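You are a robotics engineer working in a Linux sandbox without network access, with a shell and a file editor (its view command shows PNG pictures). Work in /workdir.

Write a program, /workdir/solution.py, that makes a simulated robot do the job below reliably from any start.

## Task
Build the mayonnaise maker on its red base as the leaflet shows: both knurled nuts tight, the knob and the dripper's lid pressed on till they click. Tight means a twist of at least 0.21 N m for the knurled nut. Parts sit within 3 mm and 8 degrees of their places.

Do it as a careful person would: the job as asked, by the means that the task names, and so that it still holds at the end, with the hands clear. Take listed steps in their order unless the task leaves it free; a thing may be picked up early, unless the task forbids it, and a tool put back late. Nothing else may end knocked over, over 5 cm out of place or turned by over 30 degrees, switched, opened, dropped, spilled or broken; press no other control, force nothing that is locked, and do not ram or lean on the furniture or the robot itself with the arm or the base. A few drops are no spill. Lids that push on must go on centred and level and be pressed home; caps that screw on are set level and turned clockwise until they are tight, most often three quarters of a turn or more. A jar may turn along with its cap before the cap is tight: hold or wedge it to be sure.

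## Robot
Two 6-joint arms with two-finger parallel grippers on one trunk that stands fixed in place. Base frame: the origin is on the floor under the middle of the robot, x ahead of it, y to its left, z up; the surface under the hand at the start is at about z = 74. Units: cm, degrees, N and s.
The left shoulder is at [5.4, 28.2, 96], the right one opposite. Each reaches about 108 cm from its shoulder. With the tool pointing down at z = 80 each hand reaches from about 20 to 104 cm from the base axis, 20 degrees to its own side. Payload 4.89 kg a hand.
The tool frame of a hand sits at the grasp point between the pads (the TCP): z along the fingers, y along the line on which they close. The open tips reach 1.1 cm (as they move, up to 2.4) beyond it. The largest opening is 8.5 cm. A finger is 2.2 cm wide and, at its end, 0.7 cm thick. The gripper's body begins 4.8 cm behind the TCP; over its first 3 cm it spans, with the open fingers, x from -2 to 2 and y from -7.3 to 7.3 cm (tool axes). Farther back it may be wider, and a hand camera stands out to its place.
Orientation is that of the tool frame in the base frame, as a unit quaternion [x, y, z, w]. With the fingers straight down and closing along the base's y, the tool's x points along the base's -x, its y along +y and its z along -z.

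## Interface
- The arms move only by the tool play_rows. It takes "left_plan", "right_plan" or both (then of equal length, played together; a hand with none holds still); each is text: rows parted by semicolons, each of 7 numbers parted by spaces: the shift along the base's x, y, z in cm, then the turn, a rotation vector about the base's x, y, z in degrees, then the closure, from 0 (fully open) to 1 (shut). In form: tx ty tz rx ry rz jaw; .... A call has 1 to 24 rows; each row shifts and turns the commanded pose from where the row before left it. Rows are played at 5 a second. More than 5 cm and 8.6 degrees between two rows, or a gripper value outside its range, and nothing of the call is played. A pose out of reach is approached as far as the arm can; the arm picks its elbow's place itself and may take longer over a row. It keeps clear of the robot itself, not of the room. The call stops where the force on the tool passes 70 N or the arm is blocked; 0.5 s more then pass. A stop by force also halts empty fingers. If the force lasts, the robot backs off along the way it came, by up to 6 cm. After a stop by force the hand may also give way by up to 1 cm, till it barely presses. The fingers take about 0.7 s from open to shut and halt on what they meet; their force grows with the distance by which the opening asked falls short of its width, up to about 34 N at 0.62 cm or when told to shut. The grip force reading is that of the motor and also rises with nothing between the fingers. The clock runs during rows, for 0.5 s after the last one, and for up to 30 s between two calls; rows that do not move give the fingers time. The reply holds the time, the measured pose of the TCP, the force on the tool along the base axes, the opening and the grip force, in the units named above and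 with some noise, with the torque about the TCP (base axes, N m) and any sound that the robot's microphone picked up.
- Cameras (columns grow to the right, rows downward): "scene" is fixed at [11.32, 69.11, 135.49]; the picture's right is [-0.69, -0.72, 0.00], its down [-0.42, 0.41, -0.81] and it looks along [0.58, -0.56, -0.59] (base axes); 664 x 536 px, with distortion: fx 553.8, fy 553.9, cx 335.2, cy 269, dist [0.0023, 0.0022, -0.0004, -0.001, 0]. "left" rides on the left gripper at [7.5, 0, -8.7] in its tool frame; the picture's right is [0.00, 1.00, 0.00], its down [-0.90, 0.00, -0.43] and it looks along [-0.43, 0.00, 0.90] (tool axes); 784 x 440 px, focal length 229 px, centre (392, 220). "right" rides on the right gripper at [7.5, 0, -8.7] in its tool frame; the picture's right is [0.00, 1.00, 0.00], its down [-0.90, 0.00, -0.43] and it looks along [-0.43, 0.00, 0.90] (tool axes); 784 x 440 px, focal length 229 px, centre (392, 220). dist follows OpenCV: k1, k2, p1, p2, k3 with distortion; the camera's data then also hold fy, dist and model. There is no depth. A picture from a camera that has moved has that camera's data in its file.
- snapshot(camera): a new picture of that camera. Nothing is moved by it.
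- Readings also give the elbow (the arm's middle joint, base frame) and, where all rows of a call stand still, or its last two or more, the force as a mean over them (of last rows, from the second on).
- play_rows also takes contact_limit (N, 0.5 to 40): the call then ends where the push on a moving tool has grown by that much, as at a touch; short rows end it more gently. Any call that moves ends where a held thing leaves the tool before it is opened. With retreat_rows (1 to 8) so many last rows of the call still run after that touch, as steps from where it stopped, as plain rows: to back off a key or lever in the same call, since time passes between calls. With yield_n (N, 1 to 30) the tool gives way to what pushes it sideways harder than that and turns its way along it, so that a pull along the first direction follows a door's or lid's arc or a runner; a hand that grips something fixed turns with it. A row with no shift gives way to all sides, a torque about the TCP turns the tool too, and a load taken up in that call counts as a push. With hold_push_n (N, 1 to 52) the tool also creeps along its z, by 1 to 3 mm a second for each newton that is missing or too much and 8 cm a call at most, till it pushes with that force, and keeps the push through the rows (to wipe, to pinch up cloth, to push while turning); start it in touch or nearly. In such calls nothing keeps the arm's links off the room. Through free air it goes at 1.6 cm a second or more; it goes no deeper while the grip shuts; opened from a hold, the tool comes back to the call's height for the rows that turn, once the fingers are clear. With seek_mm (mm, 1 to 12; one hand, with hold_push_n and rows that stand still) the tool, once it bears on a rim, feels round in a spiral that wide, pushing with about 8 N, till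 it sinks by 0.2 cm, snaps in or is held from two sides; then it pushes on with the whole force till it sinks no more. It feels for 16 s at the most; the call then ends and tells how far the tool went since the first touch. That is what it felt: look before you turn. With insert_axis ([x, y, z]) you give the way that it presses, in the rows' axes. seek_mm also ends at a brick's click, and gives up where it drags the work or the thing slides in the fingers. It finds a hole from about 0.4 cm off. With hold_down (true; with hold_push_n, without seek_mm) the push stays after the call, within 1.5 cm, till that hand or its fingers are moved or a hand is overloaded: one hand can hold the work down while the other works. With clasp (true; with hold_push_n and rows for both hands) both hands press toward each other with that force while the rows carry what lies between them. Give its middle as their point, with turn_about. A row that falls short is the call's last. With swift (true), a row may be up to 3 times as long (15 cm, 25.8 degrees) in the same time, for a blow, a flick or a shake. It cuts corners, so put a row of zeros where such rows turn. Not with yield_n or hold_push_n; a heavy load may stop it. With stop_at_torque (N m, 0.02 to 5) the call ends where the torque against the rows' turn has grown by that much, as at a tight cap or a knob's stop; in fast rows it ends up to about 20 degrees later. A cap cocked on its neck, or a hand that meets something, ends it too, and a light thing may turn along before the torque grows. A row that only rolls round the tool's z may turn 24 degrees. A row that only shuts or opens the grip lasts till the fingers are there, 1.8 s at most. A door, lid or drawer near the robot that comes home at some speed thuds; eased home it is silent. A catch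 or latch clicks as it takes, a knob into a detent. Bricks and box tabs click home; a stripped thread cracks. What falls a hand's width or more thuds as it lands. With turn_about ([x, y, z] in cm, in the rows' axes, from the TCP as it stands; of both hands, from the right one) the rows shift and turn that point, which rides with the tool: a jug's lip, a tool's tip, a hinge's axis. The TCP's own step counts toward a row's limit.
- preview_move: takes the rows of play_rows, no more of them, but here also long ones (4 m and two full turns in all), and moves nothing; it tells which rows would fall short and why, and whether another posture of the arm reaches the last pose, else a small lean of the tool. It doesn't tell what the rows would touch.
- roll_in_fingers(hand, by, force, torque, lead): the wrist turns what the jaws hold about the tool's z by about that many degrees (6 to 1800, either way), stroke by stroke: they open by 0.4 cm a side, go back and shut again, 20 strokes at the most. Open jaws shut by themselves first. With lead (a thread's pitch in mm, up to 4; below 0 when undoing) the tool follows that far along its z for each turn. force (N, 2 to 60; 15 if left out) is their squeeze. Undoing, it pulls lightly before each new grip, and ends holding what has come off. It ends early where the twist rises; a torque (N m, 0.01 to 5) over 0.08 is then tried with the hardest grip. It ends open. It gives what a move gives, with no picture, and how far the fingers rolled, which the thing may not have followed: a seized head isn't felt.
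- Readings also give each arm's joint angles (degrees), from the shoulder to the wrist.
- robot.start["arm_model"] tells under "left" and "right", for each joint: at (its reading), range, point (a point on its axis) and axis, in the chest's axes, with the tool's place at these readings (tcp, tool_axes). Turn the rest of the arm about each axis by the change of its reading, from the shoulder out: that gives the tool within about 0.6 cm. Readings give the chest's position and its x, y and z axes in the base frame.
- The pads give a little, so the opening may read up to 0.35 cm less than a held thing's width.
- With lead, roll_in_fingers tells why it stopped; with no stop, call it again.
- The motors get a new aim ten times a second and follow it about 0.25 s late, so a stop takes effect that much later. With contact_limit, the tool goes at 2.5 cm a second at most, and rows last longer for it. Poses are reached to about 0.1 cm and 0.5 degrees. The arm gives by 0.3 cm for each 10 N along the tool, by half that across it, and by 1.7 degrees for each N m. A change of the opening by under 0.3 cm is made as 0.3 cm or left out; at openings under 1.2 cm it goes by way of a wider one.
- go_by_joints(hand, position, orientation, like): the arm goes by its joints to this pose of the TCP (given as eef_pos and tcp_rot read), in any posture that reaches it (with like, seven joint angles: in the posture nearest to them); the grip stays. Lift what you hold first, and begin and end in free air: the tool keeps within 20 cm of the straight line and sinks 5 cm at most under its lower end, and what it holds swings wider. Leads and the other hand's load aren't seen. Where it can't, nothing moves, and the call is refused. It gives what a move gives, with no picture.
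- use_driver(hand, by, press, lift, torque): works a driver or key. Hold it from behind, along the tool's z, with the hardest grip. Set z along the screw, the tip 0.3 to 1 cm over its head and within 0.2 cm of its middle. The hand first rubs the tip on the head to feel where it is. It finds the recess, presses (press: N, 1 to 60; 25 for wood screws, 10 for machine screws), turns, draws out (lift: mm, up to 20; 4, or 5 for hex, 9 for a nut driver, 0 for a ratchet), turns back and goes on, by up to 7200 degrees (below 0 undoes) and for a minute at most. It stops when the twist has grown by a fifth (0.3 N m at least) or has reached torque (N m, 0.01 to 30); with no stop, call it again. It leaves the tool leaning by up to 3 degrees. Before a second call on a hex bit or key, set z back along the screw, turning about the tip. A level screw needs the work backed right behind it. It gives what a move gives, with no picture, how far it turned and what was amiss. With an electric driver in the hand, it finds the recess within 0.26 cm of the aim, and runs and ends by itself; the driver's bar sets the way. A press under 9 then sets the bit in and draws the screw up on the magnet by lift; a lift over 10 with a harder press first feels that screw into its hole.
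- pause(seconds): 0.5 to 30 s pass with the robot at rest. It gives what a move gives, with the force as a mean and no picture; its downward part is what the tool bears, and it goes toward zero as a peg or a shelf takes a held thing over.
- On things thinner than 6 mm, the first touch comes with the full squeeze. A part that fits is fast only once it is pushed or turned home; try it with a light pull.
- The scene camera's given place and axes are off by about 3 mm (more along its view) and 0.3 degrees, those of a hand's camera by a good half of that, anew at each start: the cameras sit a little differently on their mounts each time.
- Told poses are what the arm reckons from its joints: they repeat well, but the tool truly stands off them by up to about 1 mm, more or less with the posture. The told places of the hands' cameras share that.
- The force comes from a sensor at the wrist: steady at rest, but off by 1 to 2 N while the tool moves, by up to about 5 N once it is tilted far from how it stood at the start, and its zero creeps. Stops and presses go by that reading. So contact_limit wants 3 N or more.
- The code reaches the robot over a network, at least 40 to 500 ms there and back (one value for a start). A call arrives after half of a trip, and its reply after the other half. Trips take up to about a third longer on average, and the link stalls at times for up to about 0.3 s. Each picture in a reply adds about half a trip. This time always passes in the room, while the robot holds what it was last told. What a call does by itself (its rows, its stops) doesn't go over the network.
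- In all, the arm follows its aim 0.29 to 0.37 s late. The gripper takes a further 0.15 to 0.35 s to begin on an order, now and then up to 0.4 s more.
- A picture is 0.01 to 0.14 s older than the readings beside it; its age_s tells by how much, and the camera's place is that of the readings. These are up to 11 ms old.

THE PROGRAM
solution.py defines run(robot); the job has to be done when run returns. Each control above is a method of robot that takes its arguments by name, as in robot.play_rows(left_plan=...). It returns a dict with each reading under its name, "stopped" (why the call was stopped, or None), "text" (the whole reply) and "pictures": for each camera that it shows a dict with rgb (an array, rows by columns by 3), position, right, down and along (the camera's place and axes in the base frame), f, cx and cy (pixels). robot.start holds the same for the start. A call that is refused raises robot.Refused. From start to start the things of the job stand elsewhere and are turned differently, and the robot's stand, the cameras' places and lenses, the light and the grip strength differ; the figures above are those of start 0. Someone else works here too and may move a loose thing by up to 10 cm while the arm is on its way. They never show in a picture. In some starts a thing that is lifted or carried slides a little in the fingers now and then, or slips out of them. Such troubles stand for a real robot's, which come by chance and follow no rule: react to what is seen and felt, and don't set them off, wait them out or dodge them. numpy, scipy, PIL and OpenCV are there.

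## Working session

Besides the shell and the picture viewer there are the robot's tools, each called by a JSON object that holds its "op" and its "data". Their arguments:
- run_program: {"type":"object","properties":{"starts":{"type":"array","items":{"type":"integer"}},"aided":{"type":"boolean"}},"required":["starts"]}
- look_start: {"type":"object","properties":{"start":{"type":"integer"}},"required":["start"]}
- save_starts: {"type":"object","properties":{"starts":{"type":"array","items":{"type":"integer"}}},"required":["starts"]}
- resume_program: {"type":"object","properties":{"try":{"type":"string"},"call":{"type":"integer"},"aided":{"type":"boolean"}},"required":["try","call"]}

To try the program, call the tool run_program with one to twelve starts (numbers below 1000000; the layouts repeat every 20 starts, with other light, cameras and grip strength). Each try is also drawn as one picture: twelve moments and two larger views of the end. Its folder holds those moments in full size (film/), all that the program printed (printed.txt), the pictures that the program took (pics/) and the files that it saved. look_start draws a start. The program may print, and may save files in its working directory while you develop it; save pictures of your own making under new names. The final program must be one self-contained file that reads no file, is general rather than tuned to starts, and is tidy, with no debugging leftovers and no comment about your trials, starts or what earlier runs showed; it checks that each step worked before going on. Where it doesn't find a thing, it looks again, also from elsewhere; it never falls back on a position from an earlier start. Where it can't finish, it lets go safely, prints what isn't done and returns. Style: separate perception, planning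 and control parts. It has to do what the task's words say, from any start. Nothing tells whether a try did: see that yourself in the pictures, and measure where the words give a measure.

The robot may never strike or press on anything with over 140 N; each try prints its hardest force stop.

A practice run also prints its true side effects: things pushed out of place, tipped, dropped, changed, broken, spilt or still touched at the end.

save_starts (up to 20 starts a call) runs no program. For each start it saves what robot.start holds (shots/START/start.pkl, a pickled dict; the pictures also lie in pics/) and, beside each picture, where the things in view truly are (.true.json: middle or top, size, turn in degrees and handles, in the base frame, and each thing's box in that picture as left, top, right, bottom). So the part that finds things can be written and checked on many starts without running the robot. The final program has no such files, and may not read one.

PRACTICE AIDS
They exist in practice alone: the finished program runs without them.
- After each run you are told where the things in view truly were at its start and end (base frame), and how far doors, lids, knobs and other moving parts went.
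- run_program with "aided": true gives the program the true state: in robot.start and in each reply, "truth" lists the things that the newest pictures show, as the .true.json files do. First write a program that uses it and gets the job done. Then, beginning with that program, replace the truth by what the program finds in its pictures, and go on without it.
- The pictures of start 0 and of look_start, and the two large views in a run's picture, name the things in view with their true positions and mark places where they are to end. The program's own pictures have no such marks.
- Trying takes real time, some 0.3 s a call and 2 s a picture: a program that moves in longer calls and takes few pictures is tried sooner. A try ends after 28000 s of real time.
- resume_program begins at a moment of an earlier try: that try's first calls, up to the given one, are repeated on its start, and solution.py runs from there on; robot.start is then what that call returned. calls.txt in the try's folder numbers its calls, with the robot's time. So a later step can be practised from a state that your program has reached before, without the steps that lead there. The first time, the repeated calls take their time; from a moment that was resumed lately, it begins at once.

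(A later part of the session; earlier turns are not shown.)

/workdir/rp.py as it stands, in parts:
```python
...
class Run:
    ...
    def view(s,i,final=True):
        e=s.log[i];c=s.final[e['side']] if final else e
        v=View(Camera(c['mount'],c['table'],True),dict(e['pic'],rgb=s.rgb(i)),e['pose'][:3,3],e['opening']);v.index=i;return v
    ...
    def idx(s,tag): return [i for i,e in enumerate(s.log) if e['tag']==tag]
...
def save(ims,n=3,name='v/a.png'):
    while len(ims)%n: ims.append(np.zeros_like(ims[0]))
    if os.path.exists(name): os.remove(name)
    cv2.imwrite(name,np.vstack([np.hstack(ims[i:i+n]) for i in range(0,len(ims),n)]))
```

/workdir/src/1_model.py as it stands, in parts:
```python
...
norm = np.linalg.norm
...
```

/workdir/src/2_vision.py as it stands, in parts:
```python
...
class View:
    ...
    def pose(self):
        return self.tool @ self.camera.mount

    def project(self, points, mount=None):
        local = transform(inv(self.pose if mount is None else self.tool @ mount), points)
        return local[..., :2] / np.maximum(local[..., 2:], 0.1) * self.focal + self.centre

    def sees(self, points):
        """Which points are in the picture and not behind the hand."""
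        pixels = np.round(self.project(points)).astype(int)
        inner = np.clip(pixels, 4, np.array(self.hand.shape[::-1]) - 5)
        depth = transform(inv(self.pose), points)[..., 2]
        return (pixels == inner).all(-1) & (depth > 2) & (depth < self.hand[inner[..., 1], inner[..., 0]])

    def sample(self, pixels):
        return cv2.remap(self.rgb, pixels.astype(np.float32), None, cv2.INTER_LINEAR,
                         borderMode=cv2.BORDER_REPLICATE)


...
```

{"op": "run_program", "data": {"starts": [46,47,50,51,52,53,54,55,56,57], "aided": true}}

```text
start 46: the program ran to its end; ended at 1013 s after 540 calls; force stops 0; side effects: none; picture: runs/023_start46/film.png
truly, at the start (base frame, cm): mixer base middle [63.0, 10.9, 82.3], turned -78.0 degrees; mixing bowl middle [75.6, 41.5, 78.1], turned -94.0 degrees; gear deck middle [56.9, 38.8, 75.0], turned -101.0 degrees; geared beater middle [83.4, -11.3, 80.8], turned -115.0 degrees; geared beater middle [80.9, -16.7, 80.8], turned -115.0 degrees; drive gear middle [49.7, 0.5, 76.5], turned -91.0 degrees; top bridge middle [78.3, 10.2, 74.5], turned -96.0 degrees; crank arm middle [56.3, -15.0, 75.2], turned -71.0 degrees; oil dripper middle [78.5, -21.7, 85.3], turned -115.0 degrees; tall pillar middle [69.0, -18.8, 79.4], turned -91.0 degrees; short spacer middle [69.3, -8.8, 76.4], turned -91.0 degrees; tall pillar middle [68.9, -23.8, 79.4], turned -91.0 degrees; short spacer middle [69.1, -13.8, 76.4], turned -91.0 degrees; crank knob middle [48.1, -17.5, 75.6], turned -75.0 degrees; dripper lid middle [69.7, 31.3, 74.9], turned -96.0 degrees; knurled nut middle [64.2, -11.2, 76.0], turned -91.0 degrees
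truly, at the end (base frame, cm): mixer base middle [63.0, 10.9, 82.3], turned -78.0 degrees; mixing bowl middle [75.6, 41.5, 78.1], turned -94.0 degrees; gear deck middle [56.9, 38.8, 75.0], turned -101.0 degrees; geared beater middle [83.4, -11.3, 80.8], turned -115.0 degrees; geared beater middle [80.9, -16.7, 80.8], turned -115.0 degrees; drive gear middle [50.1, 0.4, 76.5], turned -91.0 degrees; top bridge middle [78.3, 10.2, 74.5], turned -96.0 degrees; crank arm middle [56.3, -15.0, 75.2], turned -71.0 degrees; oil dripper middle [78.5, -21.7, 85.3], turned -115.0 degrees; tall pillar middle [69.0, -18.8, 79.4], turned -91.0 degrees; short spacer middle [44.9, -35.9, 75.2], turned -67.0 degrees; tall pillar middle [68.9, -23.8, 79.4], turned -91.0 degrees; short spacer middle [69.1, -13.8, 76.4], turned -91.0 degrees; crank knob middle [44.7, -20.6, 75.6], turned 60.0 degrees; dripper lid middle [45.0, 28.1, 75.6], turned -89.0 degrees; knurled nut middle [64.2, -11.2, 76.0], turned -91.0 degrees
lid 90 SETBACK no plan to topple
crank SETBACK no plan to topple
spacer 90 | 90 U
gear SETBACK the gear is not where it was
pillar SETBACK the pillar is not where it was
nut 90 180 | 90 U
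knob 87 | U

start 47: the program ran to its end; ended at 845 s after 409 calls; force stops 0; side effects: none; picture: runs/023_start47/film.png
truly, at the start (base frame, cm): mixer base middle [62.6, 12.2, 82.3], turned -81.0 degrees; mixing bowl middle [74.6, 40.8, 78.1], turned -102.0 degrees; gear deck middle [59.5, 37.0, 75.0], turned -99.0 degrees; geared beater middle [83.2, -11.1, 80.8], turned -104.0 degrees; geared beater middle [81.7, -16.9, 80.8], turned -104.0 degrees; drive gear middle [46.4, 0.5, 76.5], turned -99.0 degrees; top bridge middle [78.3, 11.9, 74.5], turned -91.0 degrees; crank arm middle [55.3, -12.2, 75.2], turned -102.0 degrees; oil dripper middle [80.4, -22.2, 85.3], turned -104.0 degrees; tall pillar middle [69.8, -15.2, 79.4], turned -102.0 degrees; short spacer middle [71.8, -5.5, 76.4], turned -102.0 degrees; tall pillar middle [68.8, -20.1, 79.4], turned -102.0 degrees; short spacer middle [70.8, -10.3, 76.4], turned -102.0 degrees; crank knob middle [51.2, -23.4, 75.6], turned -68.0 degrees; dripper lid middle [74.8, 28.6, 74.9], turned -117.0 degrees; knurled nut middle [66.4, -6.9, 76.0], turned -102.0 degrees
truly, at the end (base frame, cm): 
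knob 87 | U
lid SETBACK the lid is not where it was
crank SETBACK no plan to topple
spacer 90 | U
gear SETBACK the gear is not where it was
pillar SETBACK the pillar is not where it was
nut SETBACK the nut has rolled away

start 50: the program ran to its end; ended at 1660 s after 744 calls; force stops 0; side effects: none; picture: runs/023_start50/film.png
truly, at the start (base frame, cm): mixer base middle [63.3, 13.1, 82.3], turned -88.0 degrees; mixing bowl middle [74.0, 37.9, 78.1], turned -94.0 degrees; gear deck middle [55.6, 37.6, 75.0], turned -92.0 degrees; geared beater middle [91.0, -3.6, 80.8], turned -94.0 degrees; geared beater middle [90.6, -9.6, 80.8], turned -94.0 degrees; drive gear middle [46.9, 3.7, 76.5], turned -79.0 degrees; top bridge middle [75.3, 8.7, 74.5], turned -90.0 degrees; crank arm middle [54.8, -11.7, 75.2], turned -50.0 degrees; oil dripper middle [90.3, -15.1, 85.3], turned -94.0 degrees; tall pillar middle [72.5, -18.8, 79.4], turned -83.0 degrees; short spacer middle [71.2, -8.8, 76.4], turned -83.0 degrees; tall pillar middle [73.2, -23.7, 79.4], turned -83.0 degrees; short spacer middle [71.9, -13.8, 76.4], turned -83.0 degrees; crank knob middle [54.5, -21.3, 75.6], turned -106.0 degrees; dripper lid middle [74.3, 28.2, 74.9], turned -121.0 degrees; knurled nut middle [66.6, -12.0, 76.0], turned -83.0 degrees
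truly, at the end (base frame, cm): mixer base middle [63.3, 13.1, 82.3], turned -88.0 degrees; mixing bowl middle [74.0, 37.9, 78.1], turned -94.0 degrees; gear deck middle [55.6, 37.6, 75.0], turned -92.0 degrees; geared beater middle [91.0, -3.6, 80.8], turned -94.0 degrees; geared beater middle [90.6, -9.6, 80.8], turned -94.0 degrees; drive gear middle [46.0, -8.4, 75.6], turned -164.0 degrees; top bridge middle [75.3, 8.7, 74.5], turned -90.0 degrees; crank arm middle [44.2, -36.7, 74.8], turned -121.0 degrees; oil dripper middle [90.3, -15.1, 85.3], turned -94.0 degrees; tall pillar middle [72.5, -18.8, 79.4], turned -83.0 degrees; short spacer middle [51.5, -35.4, 75.2], turned -112.0 degrees; tall pillar middle [73.2, -23.7, 79.4], turned -83.0 degrees; short spacer middle [71.9, -13.8, 76.4], turned -83.0 degrees; crank knob middle [44.7, -19.4, 75.6], turned 120.0 degrees; dripper lid middle [42.6, 33.9, 74.9], turned -58.0 degrees; knurled nut middle [66.6, -12.0, 76.0], turned -83.0 degrees
knob 87 | U
lid 90 180 | SETBACK the lid is not where it was
crank 90 180 | SETBACK the crank has rolled away
spacer 90 | 90 U
gear SETBACK the gear has rolled away
pillar SETBACK the pillar is not where it was
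nut 90 SETBACK the nut is not where it was

start 51: the program ran to its end; ended at 1372 s after 657 calls; force stops 0; side effects: none; picture: runs/023_start51/film.png
truly, at the start (base frame, cm): mixer base middle [64.4, 12.1, 82.3], turned -102.0 degrees; mixing bowl middle [73.5, 37.9, 78.1], turned -100.0 degrees; gear deck middle [51.4, 37.3, 75.0], turned -65.0 degrees; geared beater middle [81.5, -8.5, 80.8], turned -94.0 degrees; geared beater middle [81.1, -14.5, 80.8], turned -94.0 degrees; drive gear middle [48.5, 0.3, 76.5], turned -62.0 degrees; top bridge middle [79.0, 14.3, 74.5], turned -95.0 degrees; crank arm middle [47.8, -7.8, 75.2], turned -104.0 degrees; oil dripper middle [80.8, -20.0, 85.3], turned -94.0 degrees; tall pillar middle [72.9, -14.5, 79.4], turned -93.0 degrees; short spacer middle [73.4, -4.5, 76.4], turned -93.0 degrees; tall pillar middle [72.6, -19.5, 79.4], turned -93.0 degrees; short spacer middle [73.2, -9.5, 76.4], turned -93.0 degrees; crank knob middle [60.2, -11.9, 75.6], turned -126.0 degrees; dripper lid middle [70.1, 27.4, 74.9], turned -94.0 degrees; knurled nut middle [68.3, -6.7, 76.0], turned -93.0 degrees
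truly, at the end (base frame, cm): mixer base middle [64.5, 12.4, 82.3], turned -104.0 degrees; mixing bowl middle [73.5, 37.9, 78.1], turned -100.0 degrees; gear deck middle [51.4, 37.3, 75.0], turned -65.0 degrees; geared beater middle [81.5, -8.5, 80.8], turned -94.0 degrees; geared beater middle [81.1, -14.5, 80.8], turned -94.0 degrees; drive gear middle [48.5, 0.3, 76.5], turned -62.0 degrees; top bridge middle [79.0, 14.3, 74.5], turned -95.0 degrees; crank arm middle [44.1, -20.8, 75.2], turned 78.0 degrees; oil dripper middle [80.8, -20.0, 85.3], turned -94.0 degrees; tall pillar middle [72.9, -14.5, 79.4], turned -93.0 degrees; short spacer middle [73.4, -4.5, 76.4], turned -93.0 degrees; tall pillar middle [72.6, -19.5, 79.4], turned -93.0 degrees; short spacer middle [51.3, -35.4, 75.2], turned -158.0 degrees; crank knob middle [60.9, -36.0, 75.6], turned 46.0 degrees; dripper lid middle [51.2, 20.0, 75.6], turned -91.0 degrees; knurled nut middle [68.3, -6.7, 76.0], turned -93.0 degrees
lid 90 180 | 90 SETBACK the hand met something on its way to the lid
crank 90 180 | 90 SETBACK stopped in row 4 (right hand): the held thing left the tool; the commanded pose is now the measured one
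spacer 90 | U
gear SETBACK the gear is not where it was
pillar SETBACK the pillar is not where it was
nut SETBACK the nut has rolled away
knob 87 | U

start 52: the program ran to its end; ended at 879 s after 492 calls; force stops 0; side effects: none; picture: runs/023_start52/film.png
truly, at the start (base frame, cm): mixer base middle [65.4, 12.5, 82.3], turned -95.0 degrees; mixing bowl middle [73.1, 42.1, 78.1], turned -104.0 degrees; gear deck middle [52.1, 38.0, 75.0], turned -106.0 degrees; geared beater middle [80.1, -8.2, 80.8], turned -92.0 degrees; geared beater middle [79.9, -14.2, 80.8], turned -92.0 degrees; drive gear middle [48.6, 3.8, 76.5], turned -56.0 degrees; top bridge middle [79.5, 7.6, 74.5], turned -91.0 degrees; crank arm middle [48.5, -11.7, 75.2], turned -53.0 degrees; oil dripper middle [79.8, -19.7, 85.3], turned -92.0 degrees; tall pillar middle [70.1, -16.2, 79.4], turned -80.0 degrees; short spacer middle [68.4, -6.3, 76.4], turned -80.0 degrees; tall pillar middle [70.9, -21.1, 79.4], turned -80.0 degrees; short spacer middle [69.2, -11.3, 76.4], turned -80.0 degrees; crank knob middle [54.6, -11.1, 75.6], turned -82.0 degrees; dripper lid middle [73.4, 32.0, 74.9], turned -86.0 degrees; knurled nut middle [63.9, -9.7, 76.0], turned -80.0 degrees
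truly, at the end (base frame, cm): mixer base middle [65.4, 12.5, 82.3], turned -95.0 degrees; mixing bowl middle [65.4, 12.5, 79.7], turned -139.0 degrees; gear deck middle [65.2, 12.4, 85.7], turned -95.0 degrees; geared beater middle [81.0, -3.0, 75.4], turned 97.0 degrees; geared beater middle [64.4, 14.6, 82.7], turned -5.0 degrees; drive gear middle [48.6, 3.8, 76.5], turned -56.0 degrees; top bridge middle [79.5, 7.6, 74.5], turned -91.0 degrees; crank arm middle [48.5, -11.7, 75.2], turned -53.0 degrees; oil dripper middle [79.8, -19.7, 85.3], turned -92.0 degrees; short spacer middle [68.4, -6.3, 76.4], turned -80.0 degrees; tall pillar middle [64.7, 3.9, 80.4], turned -12.0 degrees; short spacer middle [69.2, -11.3, 76.4], turned -80.0 degrees; crank knob middle [54.6, -11.1, 75.6], turned -82.0 degrees; dripper lid middle [73.4, 32.0, 74.9], turned -86.0 degrees; knurled nut middle [63.9, -9.7, 76.0], turned -80.0 degrees; knurled nut middle [65.2, -17.5, 76.0], turned -80.0 degrees
(dropped beater)
beater: the beater has slipped out
beater: no beater is to be seen
beater: no beater is to be seen
beater: no beater is to be seen
beater: no beater is to be seen
beater: no beater is to be seen
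beater: no beater is to be seen
beater: no beater is to be seen
beater: no beater is to be seen
NOT DONE beater t 878.5 cpu 125

start 53: the program ran to its end; ended at 864 s after 413 calls; force stops 0; side effects: none; picture: runs/023_start53/film.png
truly, at the start (base frame, cm): mixer base middle [60.8, 11.5, 82.3], turned -82.0 degrees; mixing bowl middle [75.4, 39.0, 78.1], turned -64.0 degrees; gear deck middle [55.9, 37.8, 75.0], turned -54.0 degrees; geared beater middle [78.3, -11.6, 80.8], turned -85.0 degrees; geared beater middle [78.8, -17.6, 80.8], turned -85.0 degrees; drive gear middle [47.5, 2.3, 76.5], turned -128.0 degrees; top bridge middle [75.2, 12.6, 74.5], turned -77.0 degrees; crank arm middle [43.8, -5.9, 75.2], turned -125.0 degrees; oil dripper middle [79.3, -23.1, 85.3], turned -85.0 degrees; tall pillar middle [68.0, -15.3, 79.4], turned -90.0 degrees; short spacer middle [67.9, -5.3, 76.4], turned -90.0 degrees; tall pillar middle [68.0, -20.3, 79.4], turned -90.0 degrees; short spacer middle [67.9, -10.3, 76.4], turned -90.0 degrees; crank knob middle [55.5, -18.9, 75.6], turned -106.0 degrees; dripper lid middle [76.1, 27.4, 74.9], turned -96.0 degrees; knurled nut middle [62.9, -7.8, 76.0], turned -90.0 degrees
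truly, at the end (base frame, cm): mixer base middle [60.8, 11.5, 82.3], turned -82.0 degrees; mixing bowl middle [60.9, 11.4, 79.7], turned -102.0 degrees; gear deck middle [60.6, 11.4, 85.8], turned -82.0 degrees; geared beater middle [70.1, 0.5, 75.4], turned 110.0 degrees; geared beater middle [78.8, -17.6, 80.8], turned -85.0 degrees; drive gear middle [47.5, 2.3, 76.5], turned -128.0 degrees; top bridge middle [75.2, 12.6, 74.5], turned -77.0 degrees; crank arm middle [43.8, -5.9, 75.2], turned -125.0 degrees; oil dripper middle [79.3, -23.1, 85.3], turned -85.0 degrees; tall pillar middle [59.6, 19.8, 80.4], turned -119.0 degrees; short spacer middle [67.9, -5.3, 76.4], turned -90.0 degrees; tall pillar middle [62.1, 3.0, 80.4], turned -148.0 degrees; short spacer middle [67.9, -10.3, 76.4], turned -90.0 degrees; crank knob middle [55.5, -18.9, 75.6], turned -106.0 degrees; dripper lid middle [76.1, 27.4, 74.9], turned -96.0 degrees; knurled nut middle [62.9, -7.8, 76.0], turned -90.0 degrees
bowl: the bowl is not where it was
(dropped beater)
beater: the beater has slipped out
beater: no hand can get at the fallen beater
beater: no hand can get at the fallen beater
beater: no hand can get at the fallen beater
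beater: no hand can get at the fallen beater
beater: no hand can get at the fallen beater
beater: no hand can get at the fallen beater
beater: no hand can get at the fallen beater
NOT DONE beater t 863.4 cpu 135

start 54: the program ran to its end; ended at 701 s after 369 calls; force stops 0; side effects: none; picture: runs/023_start54/film.png
truly, at the start (base frame, cm): mixer base middle [62.2, 11.4, 82.3], turned -83.0 degrees; mixing bowl middle [76.7, 43.0, 78.1], turned -89.0 degrees; gear deck middle [57.8, 40.7, 75.0], turned -87.0 degrees; geared beater middle [79.4, -11.3, 80.8], turned -60.0 degrees; geared beater middle [82.4, -16.5, 80.8], turned -60.0 degrees; drive gear middle [47.7, 1.8, 76.5], turned -122.0 degrees; top bridge middle [78.5, 10.3, 74.5], turned -96.0 degrees; crank arm middle [45.5, -6.3, 75.2], turned -91.0 degrees; oil dripper middle [85.1, -21.3, 85.3], turned -60.0 degrees; tall pillar middle [68.8, -18.1, 79.4], turned -93.0 degrees; short spacer middle [69.3, -8.1, 76.4], turned -93.0 degrees; tall pillar middle [68.5, -23.1, 79.4], turned -93.0 degrees; short spacer middle [69.0, -13.1, 76.4], turned -93.0 degrees; crank knob middle [48.4, -23.3, 75.6], turned -99.0 degrees; dripper lid middle [69.3, 32.9, 74.9], turned -126.0 degrees; knurled nut middle [64.2, -10.3, 76.0], turned -93.0 degrees
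truly, at the end (base frame, cm): mixer base middle [62.2, 11.4, 82.3], turned -83.0 degrees; mixing bowl middle [62.2, 11.5, 79.7], turned -112.0 degrees; gear deck middle [62.0, 11.4, 85.8], turned -83.0 degrees; geared beater middle [62.3, -0.9, 75.4], turned 99.0 degrees; geared beater middle [82.4, -16.5, 80.8], turned -60.0 degrees; drive gear middle [47.7, 1.8, 76.5], turned -122.0 degrees; top bridge middle [78.5, 10.3, 74.5], turned -96.0 degrees; crank arm middle [45.5, -6.3, 75.2], turned -91.0 degrees; oil dripper middle [85.1, -21.3, 85.3], turned -60.0 degrees; short spacer middle [69.3, -8.1, 76.4], turned -93.0 degrees; tall pillar middle [63.2, 3.0, 80.4], turned -116.0 degrees; short spacer middle [69.0, -13.1, 76.4], turned -93.0 degrees; crank knob middle [48.4, -23.3, 75.6], turned -99.0 degrees; dripper lid middle [69.3, 32.9, 74.9], turned -126.0 degrees; knurled nut middle [64.2, -10.3, 76.0], turned -93.0 degrees; knurled nut middle [63.8, -18.3, 76.0], turned -93.0 degrees
(dropped beater)
beater: the beater has slipped out
beater: no hand can get at the fallen beater
beater: no hand can get at the fallen beater
beater: no hand can get at the fallen beater
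beater: no hand can get at the fallen beater
beater: no hand can get at the fallen beater
beater: no hand can get at the fallen beater
beater: no hand can get at the fallen beater
NOT DONE beater t 701.0 cpu 129

start 55: the program ran to its end; ended at 775 s after 445 calls; force stops 0; side effects: none; picture: runs/023_start55/film.png
truly, at the start (base frame, cm): mixer base middle [60.7, 12.7, 82.3], turned -78.0 degrees; mixing bowl middle [73.9, 41.5, 78.1], turned -104.0 degrees; gear deck middle [55.5, 39.2, 75.0], turned -98.0 degrees; geared beater middle [87.4, 2.8, 80.8], turned -91.0 degrees; geared beater middle [87.3, -3.2, 80.8], turned -91.0 degrees; drive gear middle [54.3, -6.5, 76.5], turned -101.0 degrees; top bridge middle [76.9, 11.3, 74.5], turned -102.0 degrees; crank arm middle [55.4, -14.3, 75.2], turned -115.0 degrees; oil dripper middle [87.2, -8.7, 85.3], turned -91.0 degrees; tall pillar middle [70.1, -17.0, 79.4], turned -104.0 degrees; short spacer middle [72.4, -7.3, 76.4], turned -104.0 degrees; tall pillar middle [68.9, -21.8, 79.4], turned -104.0 degrees; short spacer middle [71.3, -12.1, 76.4], turned -104.0 degrees; crank knob middle [48.8, -17.9, 75.6], turned -90.0 degrees; dripper lid middle [76.8, 26.2, 74.9], turned -102.0 degrees; knurled nut middle [67.0, -8.5, 76.0], turned -104.0 degrees
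truly, at the end (base frame, cm): mixer base middle [60.7, 12.7, 82.3], turned -78.0 degrees; mixing bowl middle [60.7, 12.8, 79.7], turned -121.0 degrees; gear deck middle [60.5, 12.6, 85.8], turned -78.0 degrees; geared beater middle [68.0, 7.0, 76.6], turned -103.0 degrees; drive gear middle [54.3, -6.5, 76.5], turned -101.0 degrees; top bridge middle [77.0, 11.3, 74.5], turned -102.0 degrees; crank arm middle [55.4, -14.3, 75.2], turned -115.0 degrees; oil dripper middle [87.2, -8.7, 85.3], turned -91.0 degrees; short spacer middle [72.4, -7.3, 76.4], turned -104.0 degrees; tall pillar middle [62.4, 4.4, 80.5], turned -131.0 degrees; short spacer middle [71.3, -12.1, 76.4], turned -104.0 degrees; crank knob middle [48.8, -17.9, 75.6], turned -90.0 degrees; dripper lid middle [76.8, 26.2, 74.9], turned -102.0 degrees; knurled nut middle [67.0, -8.5, 76.0], turned -104.0 degrees; knurled nut middle [65.1, -16.3, 76.0], turned -104.0 degrees
(dropped beater)
beater: the beater has slipped out
beater: no beater is to be seen
beater: no beater is to be seen
beater: no beater is to be seen
beater: no beater is to be seen
beater: no beater is to be seen
beater: no beater is to be seen
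beater: no beater is to be seen
beater: no beater is to be seen
NOT DONE beater t 775.3 cpu 114

start 56: the program ran to its end; ended at 708 s after 367 calls; force stops 0; side effects: none; picture: runs/023_start56/film.png
truly, at the start (base frame, cm): mixer base middle [60.1, 13.6, 82.3], turned -88.0 degrees; mixing bowl middle [73.1, 41.0, 78.1], turned -73.0 degrees; gear deck middle [53.7, 39.5, 75.0], turned -101.0 degrees; geared beater middle [87.4, 0.3, 80.8], turned -74.0 degrees; geared beater middle [89.0, -5.4, 80.8], turned -74.0 degrees; drive gear middle [44.8, 6.7, 76.5], turned -94.0 degrees; top bridge middle [78.5, 16.9, 74.5], turned -89.0 degrees; crank arm middle [62.4, -15.8, 75.2], turned -68.0 degrees; oil dripper middle [90.5, -10.7, 85.3], turned -74.0 degrees; tall pillar middle [73.4, -13.2, 79.4], turned -90.0 degrees; short spacer middle [73.3, -3.2, 76.4], turned -90.0 degrees; tall pillar middle [73.4, -18.2, 79.4], turned -90.0 degrees; short spacer middle [73.3, -8.2, 76.4], turned -90.0 degrees; crank knob middle [50.4, -12.8, 75.6], turned -66.0 degrees; dripper lid middle [70.2, 20.0, 74.9], turned -86.0 degrees; knurled nut middle [68.3, -5.7, 76.0], turned -90.0 degrees
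truly, at the end (base frame, cm): mixer base middle [60.1, 13.6, 82.3], turned -88.0 degrees; mixing bowl middle [60.1, 13.6, 79.7], turned -100.0 degrees; gear deck middle [59.9, 13.5, 85.7], turned -88.0 degrees; geared beater middle [85.4, 12.2, 75.4], turned 21.0 degrees; geared beater middle [89.0, -5.4, 80.8], turned -74.0 degrees; drive gear middle [44.8, 6.7, 76.5], turned -94.0 degrees; top bridge middle [78.5, 16.9, 74.5], turned -89.0 degrees; crank arm middle [62.4, -15.8, 75.2], turned -68.0 degrees; oil dripper middle [90.5, -10.7, 85.3], turned -74.0 degrees; short spacer middle [73.3, -3.2, 76.4], turned -90.0 degrees; tall pillar middle [60.4, 5.2, 80.4], turned -117.0 degrees; short spacer middle [73.3, -8.2, 76.4], turned -90.0 degrees; crank knob middle [50.4, -12.8, 75.6], turned -66.0 degrees; dripper lid middle [70.2, 20.0, 74.9], turned -86.0 degrees; knurled nut middle [68.3, -5.7, 76.0], turned -90.0 degrees; knurled nut middle [68.4, -13.7, 76.0], turned -90.0 degrees
(dropped beater)
beater: the beater has slipped out
beater: no hand can get at the fallen beater
beater: no hand can get at the fallen beater
beater: no hand can get at the fallen beater
beater: no hand can get at the fallen beater
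beater: no hand can get at the fallen beater
beater: no hand can get at the fallen beater
beater: no hand can get at the fallen beater
NOT DONE beater t 708.0 cpu 130

start 57: the program ran to its end; ended at 959 s after 529 calls; force stops 0; side effects: none; picture: runs/023_start57/film.png
truly, at the start (base frame, cm): mixer base middle [62.9, 11.2, 82.3], turned -78.0 degrees; mixing bowl middle [72.2, 40.6, 78.1], turned -88.0 degrees; gear deck middle [56.5, 37.2, 75.0], turned -100.0 degrees; geared beater middle [85.3, -6.2, 80.8], turned -121.0 degrees; geared beater middle [82.2, -11.3, 80.8], turned -121.0 degrees; drive gear middle [45.3, -2.4, 76.5], turned -93.0 degrees; top bridge middle [78.0, 18.5, 74.5], turned -90.0 degrees; crank arm middle [48.0, -13.8, 75.2], turned -90.0 degrees; oil dripper middle [79.4, -16.1, 85.3], turned -121.0 degrees; tall pillar middle [71.4, -18.0, 79.4], turned -91.0 degrees; short spacer middle [71.7, -8.0, 76.4], turned -91.0 degrees; tall pillar middle [71.3, -23.0, 79.4], turned -91.0 degrees; short spacer middle [71.5, -13.0, 76.4], turned -91.0 degrees; crank knob middle [42.8, -11.0, 75.6], turned -85.0 degrees; dripper lid middle [71.3, 29.7, 74.9], turned -102.0 degrees; knurled nut middle [66.6, -10.4, 76.0], turned -91.0 degrees
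truly, at the end (base frame, cm): mixer base middle [62.9, 11.2, 82.3], turned -78.0 degrees; mixing bowl middle [62.9, 11.2, 79.7], turned -105.0 degrees; gear deck middle [56.5, 37.2, 75.0], turned -100.0 degrees; geared beater middle [85.3, -6.2, 80.8], turned -121.0 degrees; geared beater middle [82.2, -11.3, 80.8], turned -121.0 degrees; drive gear middle [45.3, -2.4, 76.5], turned -93.0 degrees; top bridge middle [78.0, 18.5, 74.5], turned -90.0 degrees; crank arm middle [48.0, -13.8, 75.2], turned -90.0 degrees; oil dripper middle [79.4, -16.1, 85.3], turned -121.0 degrees; tall pillar middle [71.4, -18.0, 79.4], turned -107.0 degrees; short spacer middle [71.6, -8.0, 76.4], turned -91.0 degrees; tall pillar middle [70.5, -11.5, 79.4], turned -123.0 degrees; short spacer middle [71.6, -13.0, 76.4], turned -91.0 degrees; crank knob middle [42.8, -11.0, 75.6], turned -85.0 degrees; dripper lid middle [71.3, 29.7, 74.9], turned -102.0 degrees; knurled nut middle [66.6, -10.3, 76.0], turned -91.0 degrees
pillar: stopped in row 5 (left hand): the held thing left the tool; the commanded pose is now the measured one
(dropped pillar)
pillar: the pillar has slipped out
pillar: no hand can get at the fallen pillar
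pillar: no hand can get at the fallen pillar
pillar: no hand can get at the fallen pillar
pillar: no hand can get at the fallen pillar
pillar: no hand can get at the fallen pillar
pillar: the fingers closed to 0.00 cm, not to 1.75 cm
NOT DONE pillar t 959.3 cpu 184
```

```bash
cd /workdir; for s in 52 53 54 55 56; do echo "== $s"; sed -n '/INJECTED/,$p' runs/023_start$s/notes.txt | grep -E 'INJECTED|identify|find_part' | head -4 | sed 's/  */ /g' | cut -c1-150; done; echo == 57;  grep -E 'INJECTED|identify|find_part|SETBACK|close_in' runs/023_start57/notes.txt | sed -n '3,14p' | sed 's/  */ /g' | cut -c1-150
cat > t_tmp.py <<'E'
from rp import *
ims=[]
for s,c in [(52,(81,-3)),(53,(70,0.5)),(54,(62.3,-1)),(55,(68,7)),(56,(85.4,12.2)),(57,(70.5,-13))]:
    R=Run('runs/023_start%d'%s);V=[R.view(i) for i in R.idx('survey')[-13:]]
    xs,ys=np.arange(c[0]-14,c[0]+14,.1),np.arange(c[1]-14,c[1]+14,.1);G=np.dstack([*np.meshgrid(xs,ys,indexing='ij'),np.full((len(xs),len(ys)),75.5)])
    v=min((v for v in V if v.sees(np.array([[*c,75.5]]))[0]),key=lambda v:norm(v.pose[:2,3]-c))
    im=np.clip(v.sample(v.project(G))*100,0,255).astype(np.uint8)[::-1,::-1,::-1].copy();cv2.putText(im,str(s),(4,14),0,.5,(0,255,255),1);ims.append(im[:280,:280])
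save(ims,3)
E
python3 t_tmp.py
```

```text
== 52
 293.6 #181 INJECTED DROP beater [ 74.1 -1.63 104.69]
 317.4 #198 find_part beater (85, array([85.86, -2.27, 74.02]))
 341.4 #208 identify beater [67, 68, 69] False 85 at [80.91 -3.03 75.37] tilt 84 err [-0.09 -0.03 -0.03] true tilt 85
 341.4 #208 find_part beater None
== 53
 425.0 #223 INJECTED DROP beater [ 69.1 3.09 104.5 ]
 454.2 #240 find_part beater (85, array([65.25, -0.44, 74.12]))
 475.0 #249 identify beater [81, 82, 83] True 85 at [70.05 0.53 75.55] tilt 84 err [-0.05 0.03 0.15] true tilt 85
== 54
 304.1 #179 INJECTED DROP beater [ 70.43 -0.91 104.59]
 329.9 #196 find_part beater (85, array([57.4 , -1.56, 74.21]))
 348.4 #205 identify beater [67, 68, 69] True 85 at [62.38 -0.89 75.54] tilt 85 err [0.08 0.01 0.14] true tilt 85
== 55
 282.6 #174 INJECTED DROP beater [ 71.09 7.57 104.8 ]
 304.7 #190 find_part beater ('UPRIGHT', array([87.24, -3.18, 75.22]))
 304.7 #190 find_part beater None
 376.5 #232 find_part beater None
== 56
 301.0 #175 INJECTED DROP beater [ 85.56 5.26 104.68]
 325.3 #191 find_part beater (85, array([83.53, 16.62, 73.92]))
 353.6 #203 identify beater [67, 68, 69] True 85 at [85.44 12.12 75.54] tilt 86 err [ 0.04 -0.08 0.14] true tilt 85
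== 57
 147.2 #82 SETBACK stopped in row 5 (left hand): the held thing left the tool; the commanded pose is now the measured one
 187.3 #107 identify pillar [38, 39, 40] False UPRIGHT at [ 71.35 -18. 79.42] tilt 0 err [-0.05 0. 0.02] true tilt 0
 187.3 #107 find_part pillar ('UPRIGHT', array([ 71.36, -18. , 75.16]))
 204.9 #119 identify pillar [41, 42, 43] False UPRIGHT at [ 71.36 -18. 79.41] tilt 0 err [-0.04 0. 0.01] true tilt 0
 204.9 #119 find_part pillar (90, array([51.98, 38.62, 73.83]))
 233.4 #132 identify pillar [44, 45, 46] False 90 at [51.97 38.64 74.72] tilt 91 err [-19.43 56.64 -4.68] true tilt 0
 233.4 #132 find_part pillar (90, array([51.98, 38.64, 73.74]))
 259.1 #144 identify pillar [47, 48, 49] False 90 at [51.97 38.67 74.64] tilt 92 err [-19.43 56.67 -4.76] true tilt 0
 259.1 #144 find_part pillar (90, array([51.98, 38.63, 73.78]))
 284.5 #156 identify pillar [50, 51, 52] False 90 at [51.97 38.65 74.67] tilt 91 err [-19.43 56.65 -4.73] true tilt 0
 294.1 #159 close_in pillar left pitch 28 yaw -30 -> pitch 28 yaw -48 cost 3.7 to [61.12 19.51 76.16]
 313.3 #173 INJECTED DROP pillar [ 69.87 -10.06 101.49]
```

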